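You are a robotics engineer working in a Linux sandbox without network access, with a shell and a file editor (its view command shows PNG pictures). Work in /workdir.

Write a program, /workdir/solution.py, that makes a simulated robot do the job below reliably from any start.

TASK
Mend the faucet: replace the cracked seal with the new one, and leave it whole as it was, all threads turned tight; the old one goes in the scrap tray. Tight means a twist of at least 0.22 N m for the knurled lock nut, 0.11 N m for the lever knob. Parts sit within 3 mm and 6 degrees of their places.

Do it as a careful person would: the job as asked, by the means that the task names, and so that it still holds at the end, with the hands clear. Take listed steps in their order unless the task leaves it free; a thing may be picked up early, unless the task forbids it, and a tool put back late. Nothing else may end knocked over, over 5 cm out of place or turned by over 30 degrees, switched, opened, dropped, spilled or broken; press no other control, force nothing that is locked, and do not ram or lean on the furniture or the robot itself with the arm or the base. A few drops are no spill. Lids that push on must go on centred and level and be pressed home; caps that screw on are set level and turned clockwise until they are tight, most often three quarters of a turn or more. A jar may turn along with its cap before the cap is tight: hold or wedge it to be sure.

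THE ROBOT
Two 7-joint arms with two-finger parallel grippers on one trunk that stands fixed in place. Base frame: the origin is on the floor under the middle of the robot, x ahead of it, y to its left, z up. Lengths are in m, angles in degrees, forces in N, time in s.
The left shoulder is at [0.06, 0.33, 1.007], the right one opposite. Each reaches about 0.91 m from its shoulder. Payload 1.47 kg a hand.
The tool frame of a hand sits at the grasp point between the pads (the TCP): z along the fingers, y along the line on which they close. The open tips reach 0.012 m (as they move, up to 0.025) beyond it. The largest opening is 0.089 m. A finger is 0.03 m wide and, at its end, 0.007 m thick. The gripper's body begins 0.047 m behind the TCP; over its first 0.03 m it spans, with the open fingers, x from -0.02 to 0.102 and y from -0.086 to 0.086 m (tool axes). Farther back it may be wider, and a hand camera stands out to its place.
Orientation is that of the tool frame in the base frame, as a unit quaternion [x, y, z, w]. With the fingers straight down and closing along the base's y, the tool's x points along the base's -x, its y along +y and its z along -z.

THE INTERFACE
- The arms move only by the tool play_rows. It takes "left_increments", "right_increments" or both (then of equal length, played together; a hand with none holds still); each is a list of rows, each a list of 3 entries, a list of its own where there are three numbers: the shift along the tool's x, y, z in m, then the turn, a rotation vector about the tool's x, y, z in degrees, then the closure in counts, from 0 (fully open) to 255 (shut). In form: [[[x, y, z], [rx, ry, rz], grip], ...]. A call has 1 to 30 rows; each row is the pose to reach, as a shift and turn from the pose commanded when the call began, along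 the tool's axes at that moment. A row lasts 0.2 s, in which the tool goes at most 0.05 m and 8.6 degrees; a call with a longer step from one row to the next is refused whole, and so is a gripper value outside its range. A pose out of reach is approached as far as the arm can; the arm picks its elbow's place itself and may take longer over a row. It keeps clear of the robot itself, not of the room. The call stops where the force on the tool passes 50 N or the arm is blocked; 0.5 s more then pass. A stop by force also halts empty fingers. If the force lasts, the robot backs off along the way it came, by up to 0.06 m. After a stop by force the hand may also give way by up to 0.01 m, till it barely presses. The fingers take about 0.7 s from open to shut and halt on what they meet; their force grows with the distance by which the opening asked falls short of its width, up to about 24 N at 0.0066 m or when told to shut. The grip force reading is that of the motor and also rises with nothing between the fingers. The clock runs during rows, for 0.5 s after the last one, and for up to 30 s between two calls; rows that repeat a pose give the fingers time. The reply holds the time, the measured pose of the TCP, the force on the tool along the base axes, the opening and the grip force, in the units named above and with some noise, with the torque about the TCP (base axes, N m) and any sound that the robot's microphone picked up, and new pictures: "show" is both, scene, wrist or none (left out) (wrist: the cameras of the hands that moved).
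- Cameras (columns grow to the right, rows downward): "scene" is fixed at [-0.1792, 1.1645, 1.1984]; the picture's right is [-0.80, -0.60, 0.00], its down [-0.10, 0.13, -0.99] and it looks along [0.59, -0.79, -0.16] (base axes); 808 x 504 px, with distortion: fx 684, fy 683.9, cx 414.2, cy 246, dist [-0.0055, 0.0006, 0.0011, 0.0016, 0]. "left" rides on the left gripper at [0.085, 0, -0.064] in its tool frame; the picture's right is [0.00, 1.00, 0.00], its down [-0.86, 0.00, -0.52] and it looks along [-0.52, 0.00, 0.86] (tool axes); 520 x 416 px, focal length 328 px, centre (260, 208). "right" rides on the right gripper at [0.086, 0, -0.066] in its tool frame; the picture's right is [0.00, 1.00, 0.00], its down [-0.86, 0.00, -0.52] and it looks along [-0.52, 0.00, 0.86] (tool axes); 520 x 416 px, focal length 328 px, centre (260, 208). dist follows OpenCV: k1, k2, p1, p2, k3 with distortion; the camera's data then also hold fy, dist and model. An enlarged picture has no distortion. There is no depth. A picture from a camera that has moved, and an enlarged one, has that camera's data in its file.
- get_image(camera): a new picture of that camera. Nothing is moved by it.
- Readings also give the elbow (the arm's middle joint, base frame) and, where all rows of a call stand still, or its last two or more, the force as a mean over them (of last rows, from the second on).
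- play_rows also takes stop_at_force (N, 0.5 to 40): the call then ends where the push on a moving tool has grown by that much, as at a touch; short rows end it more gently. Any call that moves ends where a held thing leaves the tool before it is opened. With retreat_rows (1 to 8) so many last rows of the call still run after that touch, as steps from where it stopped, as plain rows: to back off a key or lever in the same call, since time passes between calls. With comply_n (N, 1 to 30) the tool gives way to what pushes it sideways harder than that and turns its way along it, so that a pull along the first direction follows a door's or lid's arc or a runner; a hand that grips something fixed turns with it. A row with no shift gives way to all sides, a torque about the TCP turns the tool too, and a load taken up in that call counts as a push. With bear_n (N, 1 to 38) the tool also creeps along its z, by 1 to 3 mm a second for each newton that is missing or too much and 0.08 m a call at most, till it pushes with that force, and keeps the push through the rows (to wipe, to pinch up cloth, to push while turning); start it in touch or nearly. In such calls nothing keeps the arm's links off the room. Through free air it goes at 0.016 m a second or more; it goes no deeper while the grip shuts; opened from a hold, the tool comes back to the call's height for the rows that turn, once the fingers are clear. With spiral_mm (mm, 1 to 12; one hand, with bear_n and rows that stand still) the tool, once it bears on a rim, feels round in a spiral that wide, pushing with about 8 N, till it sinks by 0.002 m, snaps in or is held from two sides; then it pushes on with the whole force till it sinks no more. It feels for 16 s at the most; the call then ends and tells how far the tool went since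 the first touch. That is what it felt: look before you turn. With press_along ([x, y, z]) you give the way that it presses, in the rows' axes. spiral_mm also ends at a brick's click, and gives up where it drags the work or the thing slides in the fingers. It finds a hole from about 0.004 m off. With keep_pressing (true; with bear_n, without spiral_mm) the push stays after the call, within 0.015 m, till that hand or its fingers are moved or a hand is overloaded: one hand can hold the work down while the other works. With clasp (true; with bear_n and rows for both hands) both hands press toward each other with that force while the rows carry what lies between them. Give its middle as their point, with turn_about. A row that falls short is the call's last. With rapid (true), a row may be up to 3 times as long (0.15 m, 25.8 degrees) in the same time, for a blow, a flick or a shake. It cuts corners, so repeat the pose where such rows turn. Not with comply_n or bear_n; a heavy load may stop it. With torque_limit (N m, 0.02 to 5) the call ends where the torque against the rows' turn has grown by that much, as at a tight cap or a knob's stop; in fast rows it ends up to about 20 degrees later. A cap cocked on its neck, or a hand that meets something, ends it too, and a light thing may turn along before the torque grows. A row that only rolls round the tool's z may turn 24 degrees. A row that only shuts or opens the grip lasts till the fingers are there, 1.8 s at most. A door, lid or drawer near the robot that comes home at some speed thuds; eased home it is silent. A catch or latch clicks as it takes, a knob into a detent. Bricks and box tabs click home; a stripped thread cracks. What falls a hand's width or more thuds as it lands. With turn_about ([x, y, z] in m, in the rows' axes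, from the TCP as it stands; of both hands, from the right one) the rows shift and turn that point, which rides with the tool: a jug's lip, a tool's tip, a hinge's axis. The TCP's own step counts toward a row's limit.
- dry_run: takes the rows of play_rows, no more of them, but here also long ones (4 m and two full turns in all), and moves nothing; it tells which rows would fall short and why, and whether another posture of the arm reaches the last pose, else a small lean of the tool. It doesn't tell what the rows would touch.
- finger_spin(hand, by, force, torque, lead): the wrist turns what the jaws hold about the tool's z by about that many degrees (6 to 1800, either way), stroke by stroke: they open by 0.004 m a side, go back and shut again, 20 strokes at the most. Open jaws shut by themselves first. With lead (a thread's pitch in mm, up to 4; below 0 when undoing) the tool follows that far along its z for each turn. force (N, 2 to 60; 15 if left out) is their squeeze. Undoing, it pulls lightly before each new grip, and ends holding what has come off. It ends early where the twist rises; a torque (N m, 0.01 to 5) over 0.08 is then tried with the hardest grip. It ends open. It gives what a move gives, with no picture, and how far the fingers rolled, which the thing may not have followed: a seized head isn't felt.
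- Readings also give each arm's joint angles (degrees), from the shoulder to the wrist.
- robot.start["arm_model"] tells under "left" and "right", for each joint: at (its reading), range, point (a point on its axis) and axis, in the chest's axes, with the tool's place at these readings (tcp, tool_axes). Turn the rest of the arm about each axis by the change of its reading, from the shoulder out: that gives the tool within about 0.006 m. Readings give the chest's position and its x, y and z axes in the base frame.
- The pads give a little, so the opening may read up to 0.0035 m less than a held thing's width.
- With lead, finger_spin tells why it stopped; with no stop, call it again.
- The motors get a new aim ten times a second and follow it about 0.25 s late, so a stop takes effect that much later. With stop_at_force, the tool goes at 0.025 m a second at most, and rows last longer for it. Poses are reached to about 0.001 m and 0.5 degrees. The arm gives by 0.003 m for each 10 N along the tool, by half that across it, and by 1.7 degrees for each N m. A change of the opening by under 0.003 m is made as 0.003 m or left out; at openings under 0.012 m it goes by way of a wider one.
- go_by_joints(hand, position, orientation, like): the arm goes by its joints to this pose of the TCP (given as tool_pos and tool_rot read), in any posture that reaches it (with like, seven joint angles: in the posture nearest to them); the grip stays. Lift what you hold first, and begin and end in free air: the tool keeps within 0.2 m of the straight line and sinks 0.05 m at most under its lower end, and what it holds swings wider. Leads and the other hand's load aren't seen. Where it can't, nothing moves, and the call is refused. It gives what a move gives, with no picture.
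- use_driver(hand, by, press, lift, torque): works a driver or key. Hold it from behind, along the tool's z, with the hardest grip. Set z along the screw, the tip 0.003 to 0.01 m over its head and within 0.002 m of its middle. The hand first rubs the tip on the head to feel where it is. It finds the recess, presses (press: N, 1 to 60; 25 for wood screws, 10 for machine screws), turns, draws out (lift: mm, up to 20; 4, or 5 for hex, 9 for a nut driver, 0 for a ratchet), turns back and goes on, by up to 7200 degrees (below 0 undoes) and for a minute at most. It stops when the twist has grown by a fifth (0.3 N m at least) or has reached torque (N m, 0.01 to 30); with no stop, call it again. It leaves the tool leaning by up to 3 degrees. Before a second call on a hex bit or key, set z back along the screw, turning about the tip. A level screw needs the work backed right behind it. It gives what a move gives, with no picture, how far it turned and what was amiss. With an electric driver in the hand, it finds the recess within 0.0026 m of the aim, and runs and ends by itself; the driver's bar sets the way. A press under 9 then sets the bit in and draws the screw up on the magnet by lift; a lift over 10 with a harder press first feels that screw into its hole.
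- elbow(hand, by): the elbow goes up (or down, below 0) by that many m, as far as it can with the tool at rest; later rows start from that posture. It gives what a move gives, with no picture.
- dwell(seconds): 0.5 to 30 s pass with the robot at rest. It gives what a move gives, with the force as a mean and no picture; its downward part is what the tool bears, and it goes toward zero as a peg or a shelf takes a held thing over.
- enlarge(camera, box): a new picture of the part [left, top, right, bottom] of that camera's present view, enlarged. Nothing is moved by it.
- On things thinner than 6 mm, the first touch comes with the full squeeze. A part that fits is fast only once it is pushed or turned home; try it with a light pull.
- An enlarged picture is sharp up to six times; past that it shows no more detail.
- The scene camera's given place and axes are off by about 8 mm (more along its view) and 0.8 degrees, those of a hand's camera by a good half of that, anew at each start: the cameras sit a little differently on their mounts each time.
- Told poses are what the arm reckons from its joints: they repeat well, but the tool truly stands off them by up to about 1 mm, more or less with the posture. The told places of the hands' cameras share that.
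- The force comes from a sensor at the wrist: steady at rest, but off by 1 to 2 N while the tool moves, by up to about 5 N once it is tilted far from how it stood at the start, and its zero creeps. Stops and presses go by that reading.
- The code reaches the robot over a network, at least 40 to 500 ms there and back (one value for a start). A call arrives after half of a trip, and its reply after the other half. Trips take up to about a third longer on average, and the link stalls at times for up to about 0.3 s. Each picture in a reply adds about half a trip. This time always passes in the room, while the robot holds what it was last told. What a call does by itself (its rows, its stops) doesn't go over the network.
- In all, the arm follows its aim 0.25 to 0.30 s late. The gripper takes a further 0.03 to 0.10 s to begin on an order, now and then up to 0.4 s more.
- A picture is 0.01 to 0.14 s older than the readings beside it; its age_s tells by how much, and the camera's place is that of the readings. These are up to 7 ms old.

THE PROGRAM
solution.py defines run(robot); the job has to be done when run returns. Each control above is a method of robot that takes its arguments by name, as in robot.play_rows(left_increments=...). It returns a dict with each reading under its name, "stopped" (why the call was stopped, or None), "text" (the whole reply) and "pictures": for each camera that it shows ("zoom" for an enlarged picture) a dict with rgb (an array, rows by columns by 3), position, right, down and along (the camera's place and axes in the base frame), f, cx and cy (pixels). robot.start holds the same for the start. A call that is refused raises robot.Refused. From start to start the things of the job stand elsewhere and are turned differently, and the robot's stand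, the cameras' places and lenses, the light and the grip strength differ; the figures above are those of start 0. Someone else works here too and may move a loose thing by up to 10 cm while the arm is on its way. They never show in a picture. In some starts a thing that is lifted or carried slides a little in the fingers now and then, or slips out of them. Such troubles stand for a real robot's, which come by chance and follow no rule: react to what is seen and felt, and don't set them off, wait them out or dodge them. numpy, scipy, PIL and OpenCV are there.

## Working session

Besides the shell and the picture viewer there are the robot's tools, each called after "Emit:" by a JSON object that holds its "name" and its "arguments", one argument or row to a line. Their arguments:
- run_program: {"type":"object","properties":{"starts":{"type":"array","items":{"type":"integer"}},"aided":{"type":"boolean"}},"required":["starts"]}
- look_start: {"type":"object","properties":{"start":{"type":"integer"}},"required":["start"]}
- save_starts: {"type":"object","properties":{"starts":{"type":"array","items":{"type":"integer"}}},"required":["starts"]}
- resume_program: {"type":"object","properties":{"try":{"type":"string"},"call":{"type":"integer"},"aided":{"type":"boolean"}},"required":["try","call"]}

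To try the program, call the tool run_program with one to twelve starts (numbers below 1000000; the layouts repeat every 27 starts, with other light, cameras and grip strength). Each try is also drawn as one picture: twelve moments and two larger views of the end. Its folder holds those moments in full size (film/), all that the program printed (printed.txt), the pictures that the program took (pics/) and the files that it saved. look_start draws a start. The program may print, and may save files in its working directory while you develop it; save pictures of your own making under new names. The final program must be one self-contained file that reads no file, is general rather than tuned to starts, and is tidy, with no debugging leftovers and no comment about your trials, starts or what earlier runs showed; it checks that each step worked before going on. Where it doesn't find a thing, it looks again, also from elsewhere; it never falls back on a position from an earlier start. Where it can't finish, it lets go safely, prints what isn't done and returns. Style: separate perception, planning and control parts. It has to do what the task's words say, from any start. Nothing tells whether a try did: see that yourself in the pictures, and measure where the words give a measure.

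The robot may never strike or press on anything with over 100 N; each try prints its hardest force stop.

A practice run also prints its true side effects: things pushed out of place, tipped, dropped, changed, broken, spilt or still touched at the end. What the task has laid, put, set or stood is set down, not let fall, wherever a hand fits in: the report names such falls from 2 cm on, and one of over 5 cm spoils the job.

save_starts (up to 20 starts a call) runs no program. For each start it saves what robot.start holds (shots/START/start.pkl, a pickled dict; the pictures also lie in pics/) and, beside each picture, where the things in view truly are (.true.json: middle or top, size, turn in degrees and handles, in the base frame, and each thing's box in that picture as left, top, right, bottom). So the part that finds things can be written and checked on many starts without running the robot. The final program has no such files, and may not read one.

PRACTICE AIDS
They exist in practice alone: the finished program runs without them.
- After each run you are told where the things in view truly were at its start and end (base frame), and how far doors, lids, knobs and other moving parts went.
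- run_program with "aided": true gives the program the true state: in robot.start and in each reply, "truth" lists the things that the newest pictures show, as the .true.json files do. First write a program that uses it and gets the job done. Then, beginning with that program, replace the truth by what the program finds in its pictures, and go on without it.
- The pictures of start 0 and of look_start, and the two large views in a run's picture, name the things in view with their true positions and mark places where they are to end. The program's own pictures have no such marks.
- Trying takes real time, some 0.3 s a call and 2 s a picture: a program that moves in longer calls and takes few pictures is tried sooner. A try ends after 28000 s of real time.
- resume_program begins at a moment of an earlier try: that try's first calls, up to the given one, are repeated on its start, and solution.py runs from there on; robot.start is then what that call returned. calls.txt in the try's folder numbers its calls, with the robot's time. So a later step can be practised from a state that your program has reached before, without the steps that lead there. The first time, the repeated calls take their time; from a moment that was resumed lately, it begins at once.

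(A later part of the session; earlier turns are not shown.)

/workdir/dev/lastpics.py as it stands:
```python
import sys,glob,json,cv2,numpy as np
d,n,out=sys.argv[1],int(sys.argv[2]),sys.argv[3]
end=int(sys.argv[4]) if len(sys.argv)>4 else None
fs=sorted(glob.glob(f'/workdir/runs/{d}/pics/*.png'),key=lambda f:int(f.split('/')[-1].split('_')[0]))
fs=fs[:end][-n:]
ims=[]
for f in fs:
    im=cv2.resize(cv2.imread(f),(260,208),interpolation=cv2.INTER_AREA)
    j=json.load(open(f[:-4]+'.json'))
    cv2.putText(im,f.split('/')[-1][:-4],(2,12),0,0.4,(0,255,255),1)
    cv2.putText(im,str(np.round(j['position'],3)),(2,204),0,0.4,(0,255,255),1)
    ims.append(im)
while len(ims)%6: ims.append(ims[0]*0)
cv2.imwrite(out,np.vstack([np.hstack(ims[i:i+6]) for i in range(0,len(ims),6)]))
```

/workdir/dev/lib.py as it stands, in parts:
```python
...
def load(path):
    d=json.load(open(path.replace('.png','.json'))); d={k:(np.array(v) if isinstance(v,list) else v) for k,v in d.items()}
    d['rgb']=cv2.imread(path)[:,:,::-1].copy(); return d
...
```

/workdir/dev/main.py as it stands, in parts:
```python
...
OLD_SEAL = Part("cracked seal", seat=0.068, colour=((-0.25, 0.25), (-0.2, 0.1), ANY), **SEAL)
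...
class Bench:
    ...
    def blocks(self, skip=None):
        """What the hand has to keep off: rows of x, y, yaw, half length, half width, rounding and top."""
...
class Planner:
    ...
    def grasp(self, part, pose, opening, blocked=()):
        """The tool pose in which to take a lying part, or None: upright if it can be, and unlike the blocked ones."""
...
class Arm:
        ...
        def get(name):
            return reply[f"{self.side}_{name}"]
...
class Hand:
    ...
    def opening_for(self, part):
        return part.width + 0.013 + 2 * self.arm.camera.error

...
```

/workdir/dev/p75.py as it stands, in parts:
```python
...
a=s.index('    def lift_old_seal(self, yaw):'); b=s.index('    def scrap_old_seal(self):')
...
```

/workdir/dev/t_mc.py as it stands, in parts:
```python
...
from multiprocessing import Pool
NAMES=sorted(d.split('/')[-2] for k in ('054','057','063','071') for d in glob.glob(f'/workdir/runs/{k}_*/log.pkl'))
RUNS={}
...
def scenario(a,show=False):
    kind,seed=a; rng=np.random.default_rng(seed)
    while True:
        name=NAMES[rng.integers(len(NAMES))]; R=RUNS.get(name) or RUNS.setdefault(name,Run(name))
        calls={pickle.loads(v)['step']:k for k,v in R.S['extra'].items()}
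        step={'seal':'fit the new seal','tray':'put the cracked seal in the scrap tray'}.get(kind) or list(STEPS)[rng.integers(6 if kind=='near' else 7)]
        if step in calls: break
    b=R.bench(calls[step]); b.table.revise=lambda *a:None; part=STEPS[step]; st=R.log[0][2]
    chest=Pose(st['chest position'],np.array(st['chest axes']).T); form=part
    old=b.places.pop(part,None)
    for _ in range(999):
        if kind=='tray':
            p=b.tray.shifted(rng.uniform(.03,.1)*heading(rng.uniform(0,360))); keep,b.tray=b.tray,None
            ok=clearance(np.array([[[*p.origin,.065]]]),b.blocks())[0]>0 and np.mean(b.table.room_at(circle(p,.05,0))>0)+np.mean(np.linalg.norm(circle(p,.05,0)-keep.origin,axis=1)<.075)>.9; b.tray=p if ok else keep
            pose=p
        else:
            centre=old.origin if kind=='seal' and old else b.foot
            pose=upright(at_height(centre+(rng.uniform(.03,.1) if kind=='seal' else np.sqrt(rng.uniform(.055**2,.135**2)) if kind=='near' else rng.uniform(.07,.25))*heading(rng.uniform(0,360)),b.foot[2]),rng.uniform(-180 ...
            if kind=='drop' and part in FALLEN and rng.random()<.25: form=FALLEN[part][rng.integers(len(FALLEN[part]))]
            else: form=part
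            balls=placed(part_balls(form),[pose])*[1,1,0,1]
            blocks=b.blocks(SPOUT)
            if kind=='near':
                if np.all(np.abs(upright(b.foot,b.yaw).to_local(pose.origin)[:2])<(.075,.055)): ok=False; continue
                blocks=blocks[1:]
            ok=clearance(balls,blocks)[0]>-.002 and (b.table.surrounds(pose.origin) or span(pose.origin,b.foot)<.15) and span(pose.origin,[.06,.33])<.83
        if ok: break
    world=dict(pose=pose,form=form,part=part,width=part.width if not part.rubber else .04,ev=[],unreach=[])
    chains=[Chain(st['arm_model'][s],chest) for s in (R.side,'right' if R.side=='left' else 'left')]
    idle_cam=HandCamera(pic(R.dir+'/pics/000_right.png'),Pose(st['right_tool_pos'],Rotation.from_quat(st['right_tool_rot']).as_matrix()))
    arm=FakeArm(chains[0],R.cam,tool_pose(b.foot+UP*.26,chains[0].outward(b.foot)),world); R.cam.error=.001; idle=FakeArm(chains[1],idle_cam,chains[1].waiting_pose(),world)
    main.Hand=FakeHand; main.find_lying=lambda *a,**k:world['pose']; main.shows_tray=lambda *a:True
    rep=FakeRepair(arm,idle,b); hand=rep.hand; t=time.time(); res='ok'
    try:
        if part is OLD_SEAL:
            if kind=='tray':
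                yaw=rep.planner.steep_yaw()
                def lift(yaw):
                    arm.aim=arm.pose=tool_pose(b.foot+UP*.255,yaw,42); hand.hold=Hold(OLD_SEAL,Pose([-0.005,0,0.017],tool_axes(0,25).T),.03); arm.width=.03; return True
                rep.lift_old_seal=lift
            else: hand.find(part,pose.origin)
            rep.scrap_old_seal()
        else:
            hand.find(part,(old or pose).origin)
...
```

```bash
cd /workdir/dev; cat src/b_shapes.py | sed -n 60,213p; cat src/e_control.py
```

```text
        return np.vstack(points) * self.stretch, unit(np.vstack(directions) * self.stretch)


class Turned:
    """A shape in another attitude. Its frame lies on the table, under the middle of its round body."""

    def __init__(self, shape, axes):
        levels = shape.edges(np.ones(3))[0] @ axes[2]
        self.shape, self.radius, self.height = shape, shape.radius, np.ptp(levels)
        self.frame = Pose(at_height(-axes[:, 2] * shape.height / 2, -levels.min()), axes)

    def contains(self, points):
        return self.shape.contains(self.frame.to_local(points))

    def edges(self, eye):
        points, directions = self.shape.edges(self.frame.to_local(eye))
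        return self.frame.to_world(points), directions @ self.frame.axes.T


def ring_section(inner, outer, height):
    return [(inner, 0), (outer, 0), (outer, height), (inner, height)]


def seal_shape(width=0.0515):
    """A seal, squeezed to that width along y."""
    rims = [(25.5, 1.4), (25.5, 7.6), (19.4, 7.6), (19.4, 1.4)]
    section = [(20.8, 0), (24.1, 0), *rims[:2], (24.1, 9), (20.8, 9), *rims[2:]]
    return Shape(section, rims, stretch=(1, min(1, width / 0.0515), 1))


def square_lines(half_x, half_y, height):
    corners = [(half_x, half_y), (-half_x, half_y), (-half_x, -half_y), (half_x, -half_y)]
    return [((*corners[i - 1], height), (*corners[i], height)) for i in range(4)]


def tube_point(distance):
    """The middle of the spout's tube at this distance from its hub's axis, in the spout's frame."""
    return np.array([distance, 0, 0.0235 + 0.404 * distance])


def tube_between(near, far):
    return 1000 * tube_point(near / 1000), 1000 * tube_point(far / 1000), 9.9


def spout_shape(lower_rims=1):
    """The spout with the top seal on its hub. The bore's lower rim, which tells its lean, can count more than once."""
    rims = [(25.7, 57.6), (19.6, 57.6), (19.6, 50.5)] + [(19.6, 0)] * lower_rims
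    return Shape(ring_section(19.5, 25.5, 57.6), rims, tube=tube_between(28, 160))


DOT = Shape(rims=[(5.85, 0)])
TUBE = Shape(tube=tube_between(45, 160))
HANDLE_EDGES = [((24, side * 7.8, 12), (80, side * 7.8, 20)) for side in (-1, 1)] + [((81.5, -7, 20), (81.5, 7, 20))]
HANDLE = Shape(lines=HANDLE_EDGES)
POST = Shape([(0, 68), (18.75, 68), (18.75, 142), (17.4, 145), (16.2, 145), (16.2, 156), (15.2, 158), (12.6, 158),
              (12.6, 171), (5.5, 172), (5.5, 192), (3, 192), (3, 201), (0, 202)],
             rims=[(12.6, 171), (15.2, 158), (16.2, 156), (18.75, 142), (2.8, 200.5)])
PEG = Shape([(0, 12), (19.1, 12), (19.1, 65.5), (16, 69), (0, 69)], rims=[(16, 69), (19.2, 65.5)],
            lines=square_lines(35, 35, 12))
FAUCET = Shape(lines=square_lines(75, 55, 55) + [np.add(edge, (0, 0, 172)) for edge in HANDLE_EDGES]
               + [np.add(edge, (-150, 95, 0)) for edge in square_lines(35, 35, 12)])
LOAD = Shape(ring_section(0, 34, 34))  # encloses any of the small parts
TRAY = Shape(lines=square_lines(55, 55, 28) + square_lines(51, 51, 28))

DOT_LEVEL = 0.2136
POST_TOP = 0.2025
SHOULDER = 0.145
SLAB_TOP = 0.055
TRAY_FLOOR, TRAY_RIM = 0.003, 0.028
PEG_FOOT, PEG_TOP = 0.012, 0.069
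PEG_FROM_FAUCET = np.array([-0.150, 0.095, 0.0])
ANY = (-9, 9)


@dataclass(frozen=True, eq=False)
class Part:
    """A part of the faucet. Its frame lies in the middle of its underside.

    `seat`: the height of that point over the table when the part is in place; `width`: what the jaws read on it;
    `swatch`: (radius, height) of a circle on it that shows its colour; `colour`: the ranges of its warmth,
    greenness and brightness there, relative to the table; `grab`: how far over its underside the fingertips end;
    `catch`: how far over its seat it meets the step of the post that guides it;
    `pitch` and `twist`: of its thread, and the twist that counts as tight; `handle`: which way along x it has one;
    `sides`: the hand's yaws from which it can be gripped, the plain one first (none: it is round);
    `hook`: how far over the peg the middle of a fallen part is swept to turn it over.
    """
    name: str
    shape: Shape
    seat: float
    width: float
    swatch: tuple
    colour: tuple
    grab: float = 0.0015
    catch: float = 0.0
    pitch: float = 0.0
    twist: float = 0.0
    rubber: bool = False
    handle: int = 0
    sides: tuple = ()
    hook: float = 0.0


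CHROME = ((-1.2, 0), ANY, ANY)
KNOB = Part("lever knob",
            Shape([(0, 0), (12.2, 0), (12.2, 9), (13.3, 12), (13.3, 17), (8.75, 21.1), (0, 21.1)],
                  rims=[(5.85, 21.4), (8.75, 21.1), (13.3, 17)]),
            seat=0.1925, width=0.027, swatch=(0.003, 0.021), colour=(ANY, (-9, -0.2), ANY),
            grab=0.004, pitch=0.001, twist=0.11)
LEVER_HUB = Shape([(0, 0), (19.7, 0), (19.9, 17), (16.9, 20.6), (0, 20.6)],
                  rims=[(16.9, 20.6), (19.9, 17), (19.7, 0)])
LEVER = Part("faucet lever",
             Shape(LEVER_HUB.section * 1000, LEVER_HUB.rims * 1000, HANDLE_EDGES + square_lines(5.3, 5.3, 20.5)),
             seat=0.172, width=0.039, swatch=(0.012, 0.0205), colour=CHROME, grab=0.003, catch=0.018,
             handle=1, sides=(0, 180, 30, -30, 150, -150))
DOME = Part("dome cover",
            Shape([(12.95, 0), (24.9, 0), (24.9, 5), (24, 8.8), (22, 11.5), (18, 13.6), (12.95, 14)],
                  rims=[(12.95, 14), (24.9, 0)]),
            seat=0.158, width=0.048, swatch=(0.018, 0.0135), colour=CHROME, catch=0.012)
NUT = Part("knurled lock nut", Shape(ring_section(17, 25.4, 13.2), rims=[(17, 13.2), (25.35, 13.2), (25.6, 0)]),
           seat=0.145, width=0.050, swatch=(0.021, 0.013), colour=((0.15, 9), (-0.1, 9), ANY), pitch=0.0015, twist=0.22)
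GLIDE = Part("glide ring", Shape(ring_section(19.3, 26.5, 9), rims=[(19.3, 9), (26.8, 9), (26.5, 0)]),
             seat=0.136, width=0.053, swatch=(0.023, 0.009), colour=((-0.9, -0.1), ANY, (-0.5, 9)), catch=0.007)
SEAL = dict(shape=seal_shape(), width=0.051, swatch=(0.0225, 0.009), grab=0.001, rubber=True)
TOP_SEAL = Part("blue top seal", seat=0.127, colour=((-9, -0.7), ANY, ANY), **SEAL)
OLD_SEAL = Part("cracked seal", seat=0.068, colour=((-0.25, 0.25), (-0.2, 0.1), ANY), **SEAL)
NEW_SEAL = Part("new seal", seat=0.068, colour=((-0.9, 0.2), ANY, (-9, -0.6)), **SEAL)
SPOUT = Part("swivel spout", spout_shape(), seat=0.077, width=0.020, swatch=(0.0227, 0.059), colour=TOP_SEAL.colour,
             sides=(180,))
FREE_SPOUT = spout_shape(lower_rims=2)


def fallen(part, axes, underside=Shape(), **changes):
    """The part as it lies in another attitude, with the further edges of its underside."""
    rims, lines = np.vstack([part.shape.rims, underside.rims]), np.vstack([part.shape.lines, underside.lines])
    shape = Turned(Shape(part.shape.section * 1000, rims * 1000, lines * 1000), axes)
    return replace(part, name="fallen " + part.name, shape=shape, swatch=(part.swatch[0], shape.height - 0.002),
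                   colour=CHROME if part is KNOB else part.colour, **changes)


OVER = turn("y", 180)
KNOB_UNDERSIDE = Shape(rims=[(12.2, 0), (12.2, 9), (13.3, 11.3)])
KNOB_FLANK = Shape(rims=KNOB_UNDERSIDE.rims * 1000,
                   lines=[[radius * heading(angle) + UP * height for radius, height in band]
                          for angle in range(0, 360, 12)
                          for band in (((12.2, 1), (12.2, 8)), ((13.3, 12), (13.3, 16.5)), ((13, 17.3), (9, 20.9)))])
FALLEN = {KNOB: [fallen(KNOB, OVER, KNOB_UNDERSIDE),
                 fallen(KNOB, turn("y", 83), KNOB_FLANK, grab=0.006, sides=(0, 180))],
          DOME: [fallen(DOME, OVER, Shape(rims=[(14.2, 0), (12.9, 1.6)]), hook=0.0075)],
          NUT: [fallen(NUT, OVER, Shape(rims=[(18.2, 0), (17, 1.4)]), hook=0.0075)],
          LEVER: [fallen(LEVER, OVER, Shape(lines=square_lines(5.3, 5.3, 0)), handle=-1, hook=0.035)]}

SOFT_GRIP = 0.038  # the opening that carries a seal without folding it


# =============================================================================
# Control
# =============================================================================

class Arm:
    """One arm. It keeps track of the commanded pose, so that goals can be given in the base frame."""

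    MAX_ROWS = 30

    def __init__(self, robot, side):
        self.robot, self.side = robot, side
        start = robot.start
        chest = Pose(start["chest position"], np.array(start["chest axes"]).T)
        self.chain = Chain(start["arm_model"][side], chest)
        self.grip, self.lost_at = 0, None
        self._read(start)
        self._resync()
        self.camera = HandCamera(start["pictures"][side], self.pose)

    def _read(self, reply):
        def get(name):
            return reply[f"{self.side}_{name}"]
        self.pose = Pose(get("tool_pos"), Rotation.from_quat(get("tool_rot")).as_matrix())
        self.force, self.torque = np.array(get("force")), np.array(get("torque"))
        self.width, self.squeeze = get("gripper_width"), get("finger_force")
        self.joints = np.array(get("joint angles"))
        self.stop_reason = reply["stopped"] or ""
        if "left the tool" in self.stop_reason:
            self.lost_at = self.pose
        return reply

    def _resync(self):
        self.aim, self.doubt = self.pose, 1.0

    def _blend(self, distance):
        """Corrects the tracked command by the reading; `doubt` is its variance in units of the reading's."""
        self.doubt += 0.02 + (distance / 0.1) ** 2
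        gain = self.doubt / (self.doubt + 1)
        miss = np.r_[self.pose.origin - self.aim.origin,
                     Rotation.from_matrix(self.pose.axes @ self.aim.axes.T).as_rotvec(degrees=True)]
        if np.linalg.norm(miss[:3]) > 0.002 or np.linalg.norm(miss[3:]) > 1.5:
            self._resync()
        else:
            self.aim, self.doubt = self.aim.nudged(gain * miss), gain

    def play(self, path, free=False, **options):
        """Plays poses as rows. Returns whether the move was stopped. `free`: no touch is expected."""
        for first in range(0, len(path), self.MAX_ROWS):
            chunk, home = path[first:first + self.MAX_ROWS], self.aim.inverse()
            rows = [[step.origin.tolist(), Rotation.from_matrix(step.axes).as_rotvec(degrees=True).tolist(), self.grip]
                    for step in (home * pose for pose in chunk)]
            self._read(self.robot.play_rows(**{f"{self.side}_increments": rows}, **options))
            if self.stop_reason:
                self._resync()
                return True
            distance, self.aim = np.linalg.norm(rows[-1][0]), chunk[-1]
            if free and np.linalg.norm(self.force) < 6:
                self._blend(distance)
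        return False

    def _rows_needed(self, goal, step, turn_step):
        angles = np.abs(self.chain.unwound(goal) - self.chain.unwound(self.aim))
        return max(np.linalg.norm(goal.origin - self.aim.origin) / step, np.linalg.norm(angles) / turn_step, 1)

    def move(self, goal, step=0.04, slack=0.003):
        """Goes to the goal through free air, starting and ending gently; it may fall short by `slack`."""
        for _ in range(8):
            if self._rows_needed(goal, 3e-4, 0.25) <= 1:
                return
            count = int(np.ceil(1.5 * self._rows_needed(goal, step, 8))) + 1
            part = min(1.0, 0.97 * self.MAX_ROWS / count) if count > self.MAX_ROWS else 1.0
            count = min(count, self.MAX_ROWS)
            ramp = np.arange(1, count + 1) / count
            stopped = self.play(self.chain.line(self.aim, goal, part * ramp ** 2 * (3 - 2 * ramp)), free=True)
            if stopped and "left the tool" not in self.stop_reason:
                raise Failure(f"the arm was stopped on its way ({self.stop_reason})")
        if self._rows_needed(goal, slack, 700 * slack) > 1:
            raise Failure("the arm does not reach its goal")

    def feel(self, goal, force, step=0.002):
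        """Goes slowly toward the goal until the push grows by `force`. Returns whether it was stopped."""
        count = min(int(np.ceil(self._rows_needed(goal, step, 3))), self.MAX_ROWS)
        return self.play(self.chain.line(self.aim, goal, np.arange(1, count + 1) / count), stop_at_force=force)

    def feel_along(self, shift, force, step=0.002):
        return self.feel(self.aim.shifted(np.array(shift, float)), force, step)

    def slide_to(self, origin):
        """Goes straight to the place without turning."""
        count = int(span(origin, self.aim.origin) / 0.03) + 3
        self.play([self.aim.shifted((origin - self.aim.origin) * i / count) for i in range(1, count + 1)], free=True)

    def rise_to(self, z):
        if self.aim.origin[2] < z - 0.002:
            self.move(Pose(at_height(self.aim.origin, z), self.aim.axes), slack=0.02)

    def roll(self, angle, rise=0.0, step=15, **options):
        """Rolls about the tool's z (clockwise from above when it points down) while it rises."""
        count = int(np.ceil(abs(angle) / step))
        return self.play([Pose(self.aim.origin + UP * rise * i / count, self.aim.axes @ turn("z", angle * i / count))
                          for i in range(1, count + 1)], **options)

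    def jaws(self, opening):
        self.grip = int(np.clip(round(255 * (1 - opening / FULL_OPENING)), 0, 255))
        self.play([self.aim] * 2)

    def rest(self, seconds=0.5):
        self._read(self.robot.dwell(seconds=seconds))

    def swing_to(self, goal):
        """Goes to the goal by its joints, ending in the elbow-up posture."""
        joints, _ = self.chain.solve([goal])
        self._read(self.robot.go_by_joints(hand=self.side, position=goal.origin.tolist(), like=joints[0].tolist(),
                                           orientation=Rotation.from_matrix(goal.axes).as_quat().tolist()))
        self._resync()

    def lift_elbow(self):
        """Brings back the elbow-up posture where the arm has drifted from it."""
        if abs(self.joints[2]) > 40:
            trace('elbow', self.joints)
            self._read(self.robot.elbow(hand=self.side, by=0.3))
            self._blend(0.05)

    def spin(self, angle, lead, torque):
        """Screws on what the jaws hold. Returns how far the fingers rolled."""
        reply = self._read(self.robot.finger_spin(hand=self.side, by=angle, lead=lead * 1000, torque=torque))
        self._resync()
        return abs(reply["fingers rolled"])

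    def look(self):
        return self.camera.view(self.robot.get_image(camera=self.side)["pictures"][self.side], self.width)

    def look_at(self, point, radius):
        """An enlarged picture of what lies within `radius` of the point."""
        box = self.camera.box_around(self.pose, point, radius)
        if box is None:
            return self.look()
        return self.camera.view(self.robot.enlarge(camera=self.side, box=box)["pictures"]["zoom"], self.width)
```

```bash
cd /workdir/dev; cat build.py; ls -la main.py; head -c 600 main.py; python3 - <<'E'
import pickle
out=pickle.load(open('/tmp/mc_near.pkl','rb'))
for o in out:
    if o['res']!='ok': print(o['seed'],o['name'],o['form'],o['at'],o['local'],o['res'][:90],o['ev'])
E
```

```text
"""build.py [final] [job file]: concatenates src/*.py into ../solution.py (with the dev harness unless 'final')."""
import sys,glob,re
final='final' in sys.argv
extra=[a for a in sys.argv[1:] if a.endswith('.py')]
txt=''.join(open(f).read() for f in sorted(glob.glob('/workdir/dev/src/*.py')))
open('/workdir/dev/main.py','w').write(txt+'\n\ndef trace(*a): pass\n')
if final:
    txt='\n'.join(l for l in txt.split('\n') if not l.lstrip().startswith('trace(')).rstrip('\n')+'\n'
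else:
    txt+='\n'+''.join(open(f).read() for f in extra)+open('/workdir/dev/harness.py').read()
open('/workdir/solution.py','w').write(txt)
compile(txt,'solution.py','exec'); print('lines',txt.count('\n'))
-rw-r--r-- 1 agent agent 124938 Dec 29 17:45 main.py
"""Mend the faucet: strip it, swap the cracked seal for the new one, build it up again.

Parts of this file: geometry, shapes of the things, perception, planning, control, skills, the job.
Lengths are in m, angles in degrees, forces in N.
"""
from contextlib import suppress
from dataclasses import dataclass, field, replace

import cv2
import numpy as np
from scipy import ndimage
from scipy.optimize import least_squares
from scipy.spatial.transform import Rotation


class Failure(Exception):
    """A step cannot be completed."""


class Slipped(Failure):
    """The held part has left the finger40 071_start101 lever knob [0.752 0.121] [0.106 0.048] the X cannot be got at @fetch>take>_hover>pass_over>pass_over ['pass']
52 071_start245 faucet lever [0.748 0.141] [0.089 0.059] the X cannot be got at @fetch>take>_hover>pass_over>pass_over ['pass']
57 063_start123 lever knob [0.698 0.009] [ 0.098 -0.021] the X cannot be got at @fetch>take>_hover>pass_over>pass_over ['pass']
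80 071_start1115 lever knob [0.726 0.173] [-0.013  0.056] the X cannot be got at @fetch>take>_hover>pass_over>pass_over ['pass']
92 063_start97 faucet lever [0.607 0.121] [ 0.004 -0.055] the X cannot be got at @fetch>take>_hover>pass_over>pass_over ['pass']
106 071_start101 new seal [0.687 0.205] [0.001 0.06 ] the X cannot be got at @fetch>take>_hover>pass_over>pass_over ['pass']
163 063_start97 lever knob [0.743 0.103] [0.113 0.028] the X cannot be got at @fetch>take>_hover>pass_over>pass_over ['pass']
177 071_start1070 dome cover [0.809 0.252] [0.008 0.089] the X cannot be got at @fetch>take>_hover>pass_over>pass_over ['pass']
```

```bash
cd /workdir/dev; python3 lastpics.py 083_start4068 6 /tmp/l4068.png; ls /workdir/runs/083_start4068/pics | tail -14; tail -n 14 /workdir/runs/083_start4068/calls.txt; cat mkres.py | cut -c1-260 | head -40
```

```text
764_zoom.json
764_zoom.png
772_zoom.json
772_zoom.png
780_zoom.json
780_zoom.png
792_zoom.json
792_zoom.png
797_left.json
797_left.png
798_zoom.json
798_zoom.png
801_zoom.json
801_zoom.png
728 1464.3 s enlarge
729 1466.2 s play_rows
730 1468.2 s play_rows
731 1469.6 s play_rows
732 1472.0 s play_rows
733 1472.2 s get_image
734 1473.0 s enlarge
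735 1479.6 s play_rows
736 1481.1 s play_rows
737 1481.4 s enlarge
738 1491.5 s play_rows
739 1497.7 s play_rows
740 1498.9 s play_rows
741 1500.8 s play_rows
"""mkres.py run call: writes res_state.py (state of that run at the last step boundary <= call) for resume experiments"""
import sys,pickle,base64,glob,zlib
d=glob.glob(f'/workdir/runs/{sys.argv[1]}')[0]; call=int(sys.argv[2]); S=pickle.load(open(d+'/log.pkl','rb'))
start=S['log'][0][2]
if 'arm_model' not in start: raise SystemExit('resumed run')
start={k:v for k,v in start.items() if k!='truth'}
k=max(k for k in S['extra'] if k<=call); state=pickle.loads(S['extra'][k])
grip=[l[1]['left_increments'][-1][2] for l in S['log'][:call+1] if 'left_increments' in l[1]][-1]
blob=base64.b64encode(zlib.compress(pickle.dumps((start,state,grip)))).decode()
open('res_state.py','w').write('''
def restore(robot):
    import pickle,base64,zlib,types
    start,d,grip=pickle.loads(zlib.decompress(base64.b64decode(%r)))
    for p in start['pictures'].values(): p['rgb']=np.zeros((416,520,3),np.uint8)
    arm=Arm(types.SimpleNamespace(start=start),d['side']); arm.robot=robot; arm.grip=grip
    arm.camera.mount=Pose(*d['mount']); arm.camera.wood=d['wood']
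    arm.rest(); arm._resync()
    PARTS={p.name:p for p in (KNOB,LEVER,DOME,NUT,GLIDE,TOP_SEAL,OLD_SEAL,NEW_SEAL,SPOUT)}
    b=Bench(d['foot'],TableMap(d['foot']),*d['yaws'],d['peg'],d['tray'] and Pose(*d['tray']),{PARTS[k]:Pose(*v) for k,v in d['places'].items()})
    b.table.bare=d['bare']; b.table._update()
    idle=Arm(types.SimpleNamespace(start=start),"right"); idle.robot=robot; idle.camera.wood=d["wood"]; idle.rest(); idle._resync()
    repair=Repair(arm,idle,b); steps=repair.steps()
    return repair,steps[[s[0] for s in steps].index(d['step']):]
def play_steps(steps):
    for name,step,*arguments in steps:
        trace('=====',name); step(*arguments)
'''%blob)
print(d,'step',state['step'],'from call',k,'grip',grip)
```

View /tmp/l4068.png

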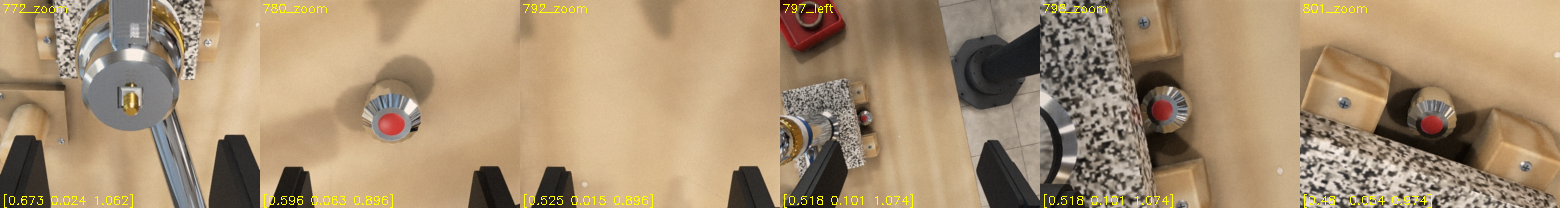

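```bash
cd /workdir/runs/083_start4068; sed -n 708,734p calls.txt | tr '\n' ';'; echo; python3 - <<'E'
import json,numpy as np
for n in ('772_zoom','780_zoom','792_zoom','797_left','798_zoom','801_zoom'):
    j=json.load(open(f'pics/{n}.json')); p=np.array(j['position']); a=np.array(j['along'])
    print(n,p,a,'centre on table',(p+a*(0.75-p[2])/a[2]).round(3),j.get('t'),j['f'])
E
cat /workdir/dev/harness.py | head -70
```

```text
708 1429.7 s enlarge;709 1431.3 s play_rows;710 1434.8 s play_rows;711 1436.2 s play_rows;712 1437.6 s play_rows;713 1439.9 s play_rows;714 1441.3 s play_rows;715 1442.6 s play_rows;716 1442.9 s enlarge;717 1444.6 s play_rows;718 1445.9 s play_rows;719 1450.1 s play_rows;720 1451.6 s play_rows;721 1453.2 s play_rows;722 1454.8 s play_rows;723 1456.4 s play_rows;724 1457.9 s play_rows;725 1459.2 s play_rows;726 1462.7 s play_rows;727 1464.1 s play_rows;728 1464.3 s enlarge;729 1466.2 s play_rows;730 1468.2 s play_rows;731 1469.6 s play_rows;732 1472.0 s play_rows;733 1472.2 s get_image;734 1473.0 s enlarge;
772_zoom [0.6726 0.0245 1.0618] [-0.0061  0.5137 -0.858 ] centre on table [0.67  0.211 0.75 ] None 756.8
780_zoom [0.5961 0.0631 0.8958] [-0.4614  0.2336 -0.8559] centre on table [0.518 0.103 0.75 ] None 706.6
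792_zoom [0.5247 0.0154 0.8963] [-0.0329  0.5163 -0.8558] centre on table [0.519 0.104 0.75 ] None 709.5
797_left [0.5179 0.1013 1.0738] [-4.e-04 -4.e-03 -1.e+00] centre on table [0.518 0.1   0.75 ] None 327.5
798_zoom [0.5179 0.1012 1.0738] [-3.0e-04 -3.5e-03 -1.0e+00] centre on table [0.518 0.1   0.75 ] None 1098.6
801_zoom [0.4799 0.0539 0.9742] [ 0.4711  0.2029 -0.8584] centre on table [0.603 0.107 0.75 ] None 933.0

# ---------------- dev harness ----------------
import pickle as _pickle, traceback as _tb, time as _time
np.set_printoptions(precision=4,suppress=True,linewidth=200,legacy='1.25')
_S={'n':0,'t':0,'seen':{},'log':[],'extra':{}}
def _fmt(x):
    if isinstance(x,Pose): return f'<{x.origin.round(4)} yaw {x.yaw:.1f} lean {x.lean:.1f}>'
    if isinstance(x,(float,np.floating)): return f'{x:.4g}'
    return str(x)
_F=open('trace.txt','w',buffering=1)
def _p(*a): print(*a,file=_F)
def _save():
    b,a=_R[0].bench,_R[0].arm
    _S['extra'][_S['n']]=_pickle.dumps(dict(step=_S['step'],side=a.side,grip=a.grip,mount=(a.camera.mount.origin,a.camera.mount.axes),wood=a.camera.wood,foot=b.foot,bare=b.table.bare,
        yaws=(b.yaw,b.lever_yaw,b.spout_yaw),peg=b.peg,tray=b.tray and (b.tray.origin,b.tray.axes),places={k.name:(v.origin,v.axes) for k,v in b.places.items()}))
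    _pickle.dump(_S,open('log.pkl','wb'))
_R=[]; _steps=Repair.steps
def _st(s): _R[:]=[s]; return _steps(s)
Repair.steps=_st
def trace(*a):
    if a[0] is None: return
    if a[0]=='=====': _S['step']=a[1]; _save()
    _p(f"[{_S['n']} {_S['t']:.0f}s]",*[_fmt(x) for x in a])
class _Rec:
    def __init__(s,r): s._r=r; s.start=r.start; s.Refused=r.Refused; s._note('start',{},r.start)
    def _note(s,name,k,r):
        _S['t']=r.get('t',_S['t'])
        _S['log'].append((name,k,{a:({c:{x:y for x,y in p.items() if x!='rgb'} for c,p in b.items()} if a=='pictures' else b) for a,b in r.items() if a!='text' or name=='finger_spin'}))
        for t in r.get('truth') or []:
            if t['name']=='scrap tray' and 'top' in t or not any(w in t['name'] for w in ('seal','spout','glide','dome','lever','nut','tray','leaflet')): continue
            v=np.array([*t.get('centre',t.get('top')),t.get('yaw',0)/1000*(t['name'] in('swivel spout','faucet lever')),t.get('tilt',0)/1000]); o=_S['seen'].get(t['name'])
            if r.get('pictures') and (o is None or np.abs(v-o).max()>.0005):
                _S['seen'][t['name']]=v; _p(f"      TRUE {t['name']} {v[:3]} yaw {t.get('yaw')} tilt {t.get('tilt')}")
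        if r.get('stopped') and 'changed by as much' not in r['stopped'] and 'touch' not in r['stopped']: _p(f"      STOP[{_S['n']}] {r['stopped'][:150]}")
        if 'heard' in r.get('text',''): _p('      SOUND',[l for l in r['text'].split('\n') if 'heard' in l])
    def __getattr__(s,name):
        f=getattr(s._r,name)
        def call(**k):
            r=f(**k); _S['n']+=1; s._note(name,k,r); return r
        return call
_run=run
def run(robot):
    t0=_time.time()
    try: _run(_Rec(robot))
    except Exception: print(_tb.format_exc()[-700:]); _p(_tb.format_exc())
    _pickle.dump(_S,open('log.pkl','wb')); print('calls',_S['n'],'pics',sum(bool(l[2].get('pictures')) for l in _S['log']),'sim',_S['t'],'real',round(_time.time()-t0),'cpu',round(_time.process_time()))
_measure=Hand.measure
def _m(s,*a,**k):
    fit=_measure(s,*a,**k); pose=s.hold.pose
    trace('held', s.hold.part.name, fit.pose.origin, 'change', (pose.inverse() * fit.pose).origin * 1000, Rotation.from_matrix((pose.inverse() * fit.pose).axes).as_rotvec(degrees=True).round(1), fit.score, 'world', s.arm.pose * fit.pose)
    return fit
Hand.measure=_m
```

```bash
cd /workdir/dev; nproc; python3 - <<'E'
s=open('t_mc.py').read()
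if 'nudge' not in s:
    s=s.replace("rng.integers(6 if kind=='near' else 7)","rng.integers(6 if kind in('near','nudge') else 7)")
    s=s.replace("centre=old.origin if kind=='seal' and old else b.foot","centre=old.origin if kind in('seal','nudge') and old else b.foot")
    s=s.replace("(rng.uniform(.03,.1) if kind=='seal' else","(rng.uniform(.04,.1) if kind in('seal','nudge') else")
    s=s.replace("b.foot[2]),rng.uniform(-180,180))\n","b.foot[2]),old.yaw+rng.uniform(-20,20) if kind=='nudge' and old else rng.uniform(-180,180))\n")
    s=s.replace("            if kind=='near':\n                if np.all(","            if kind=='nudge': blocks=blocks[1:]; blocks=np.delete(blocks,0,0)\n            if kind=='near':\n                if np.all(")
    s=s.replace("    try:\n        if part is OLD_SEAL:","    if kind=='nudge' and rep.planner.grasp(part,pose,hand.opening_for(part)) and not show: return dict(seed=seed,name=name,res='ok',form=form.name,ev=['easy'],unreach=[],t=0)\n    try:\n        if part is OLD_SEAL:")
    open('t_mc.py','w').write(s)
E
sed -i "s/for k in ('054','057','063','071')/for k in ('080','081','082')/" t_mc.py; time timeout 560 python3 t_mc.py nudge 0 1500
```

```text
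2
nudge 1500 mean t 0.1 unreach 0 [(('easy',), 1417), (('drag',), 56), (('pass',), 9), (('drag', 'set'), 8), (('set', 'set', 'look', 'look', 'set', 'look', 'look', 'set'), 3), (('look', 'look', 'set', 'look', 'look'), 2)]
1491 ok
9 the X cannot be got at @fetch>take>_hover>pass_over>pass_over
      41 new seal [0.65  0.384] [-0.002  0.01 ] ['pass']
      198 lever knob [0.615 0.033] [ 0.021 -0.061] ['pass']
      289 new seal [0.618 0.356] [-0.005 -0.033] ['pass']
      420 lever knob [0.615 0.094] [ 0.016 -0.056] ['pass']
      634 new seal [0.606 0.2  ] [-0.002 -0.05 ] ['pass']
      716 new seal [0.657 0.102] [0.001 0.017] ['pass']
      1250 lever knob [0.616 0.202] [ 0.009 -0.054] ['pass']
      1390 lever knob [0.599 0.137] [-0.013 -0.049] ['pass']
      1446 lever knob [0.611 0.205] [ 0.004 -0.059] ['pass']
real	2m22.833s
user	4m37.736s
sys	0m2.449s
```

```bash
cd /workdir/dev; cat > sheet.py <<'E'
import sys,glob,cv2,numpy as np
d,a,b,out=sys.argv[1],int(sys.argv[2]),int(sys.argv[3]),sys.argv[4]
fs=sorted(glob.glob(f'/workdir/runs/{d}/pics/*.png'),key=lambda f:int(f.split('/')[-1].split('_')[0]))[a:b]
ims=[]
for f in fs:
    im=cv2.resize(cv2.imread(f),(150,120),interpolation=cv2.INTER_AREA)
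    cv2.putText(im,f.split('/')[-1].split('_')[0],(2,12),0,0.45,(255,0,255),1); ims.append(im)
while len(ims)%11: ims.append(ims[0]*0)
cv2.imwrite(out,np.vstack([np.hstack(ims[i:i+11]) for i in range(0,len(ims),11)]))
E
python3 sheet.py 083_start4066 15 200 /tmp/s66.png; python3 sheet.py 083_start4065 15 200 /tmp/s65.png
```

```text
(no output)
```

View /tmp/s66.png

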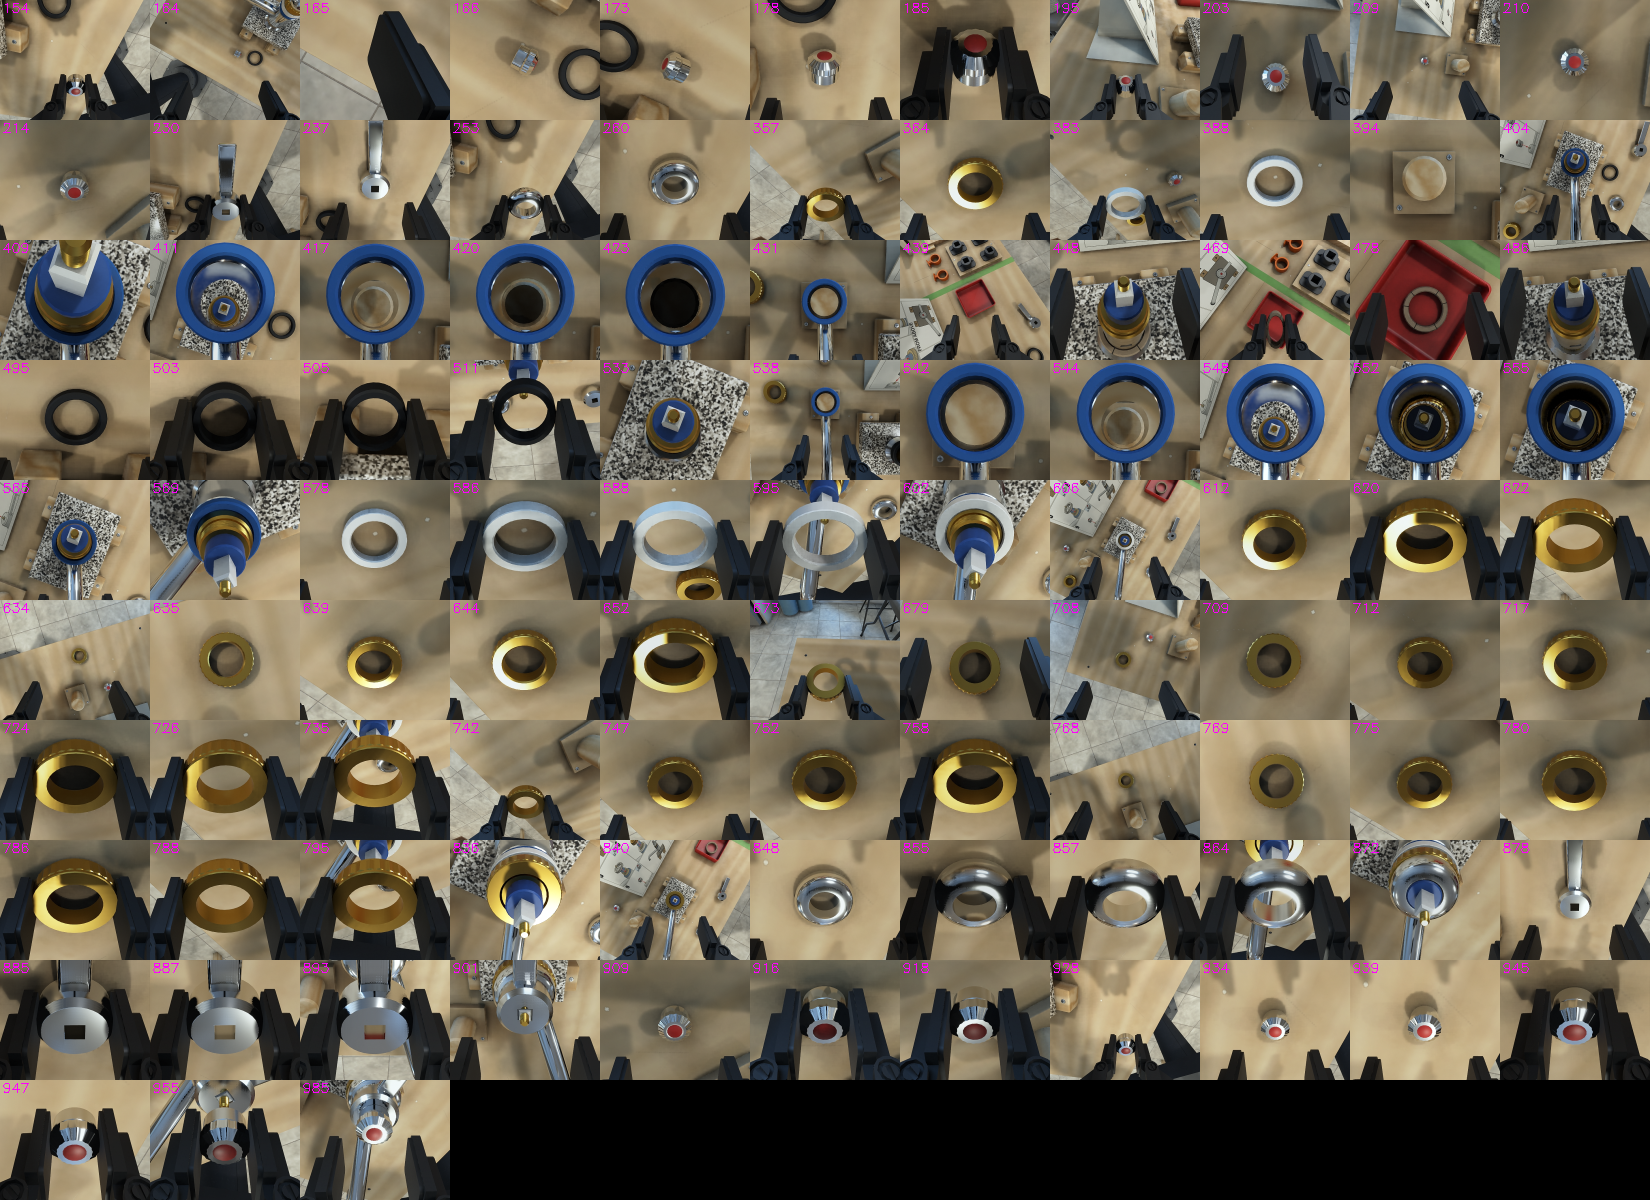

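View /tmp/s65.png

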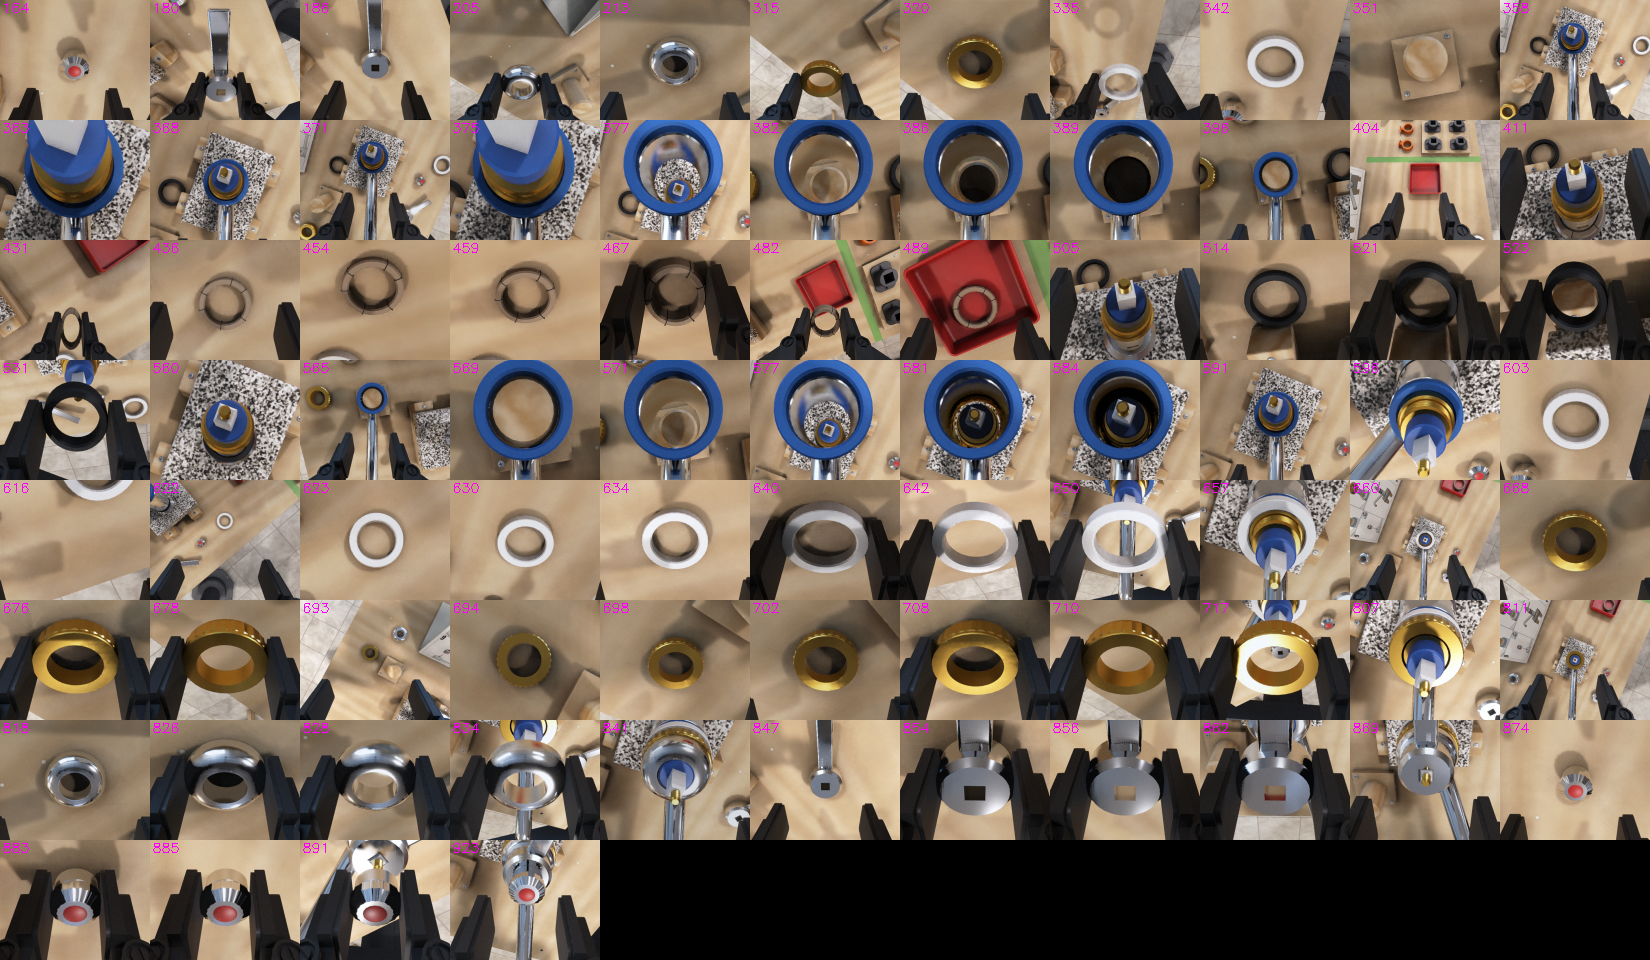

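```bash
cd /workdir/dev; for s in 4060 4061 4062 4063 4064 4065 4066 4067 4068 4069 4070 4071; do echo "$s wide pictures: $(ls /workdir/runs/083_start$s/pics | grep -E '(left|right).png' | wc -l) zoom: $(ls /workdir/runs/083_start$s/pics | grep -c zoom.png)"; done; for s in 4060 4063 4067; do python3 sheet.py 083_start$s 14 200 /tmp/s$s.png; done; python3 - <<'E'
import cv2,numpy as np
for s in (4060,4063,4067):
    im=cv2.imread(f'/tmp/s{s}.png'); cv2.imwrite(f'/tmp/s{s}.png',cv2.resize(im,None,fx=.8,fy=.8,interpolation=cv2.INTER_AREA))
E
```

```text
4060 wide pictures: 20 zoom: 71
4061 wide pictures: 18 zoom: 59
4062 wide pictures: 19 zoom: 61
4063 wide pictures: 20 zoom: 70
4064 wide pictures: 19 zoom: 63
4065 wide pictures: 22 zoom: 73
4066 wide pictures: 27 zoom: 89
4067 wide pictures: 20 zoom: 66
4068 wide pictures: 20 zoom: 64
4069 wide pictures: 20 zoom: 60
4070 wide pictures: 19 zoom: 58
4071 wide pictures: 19 zoom: 58
```

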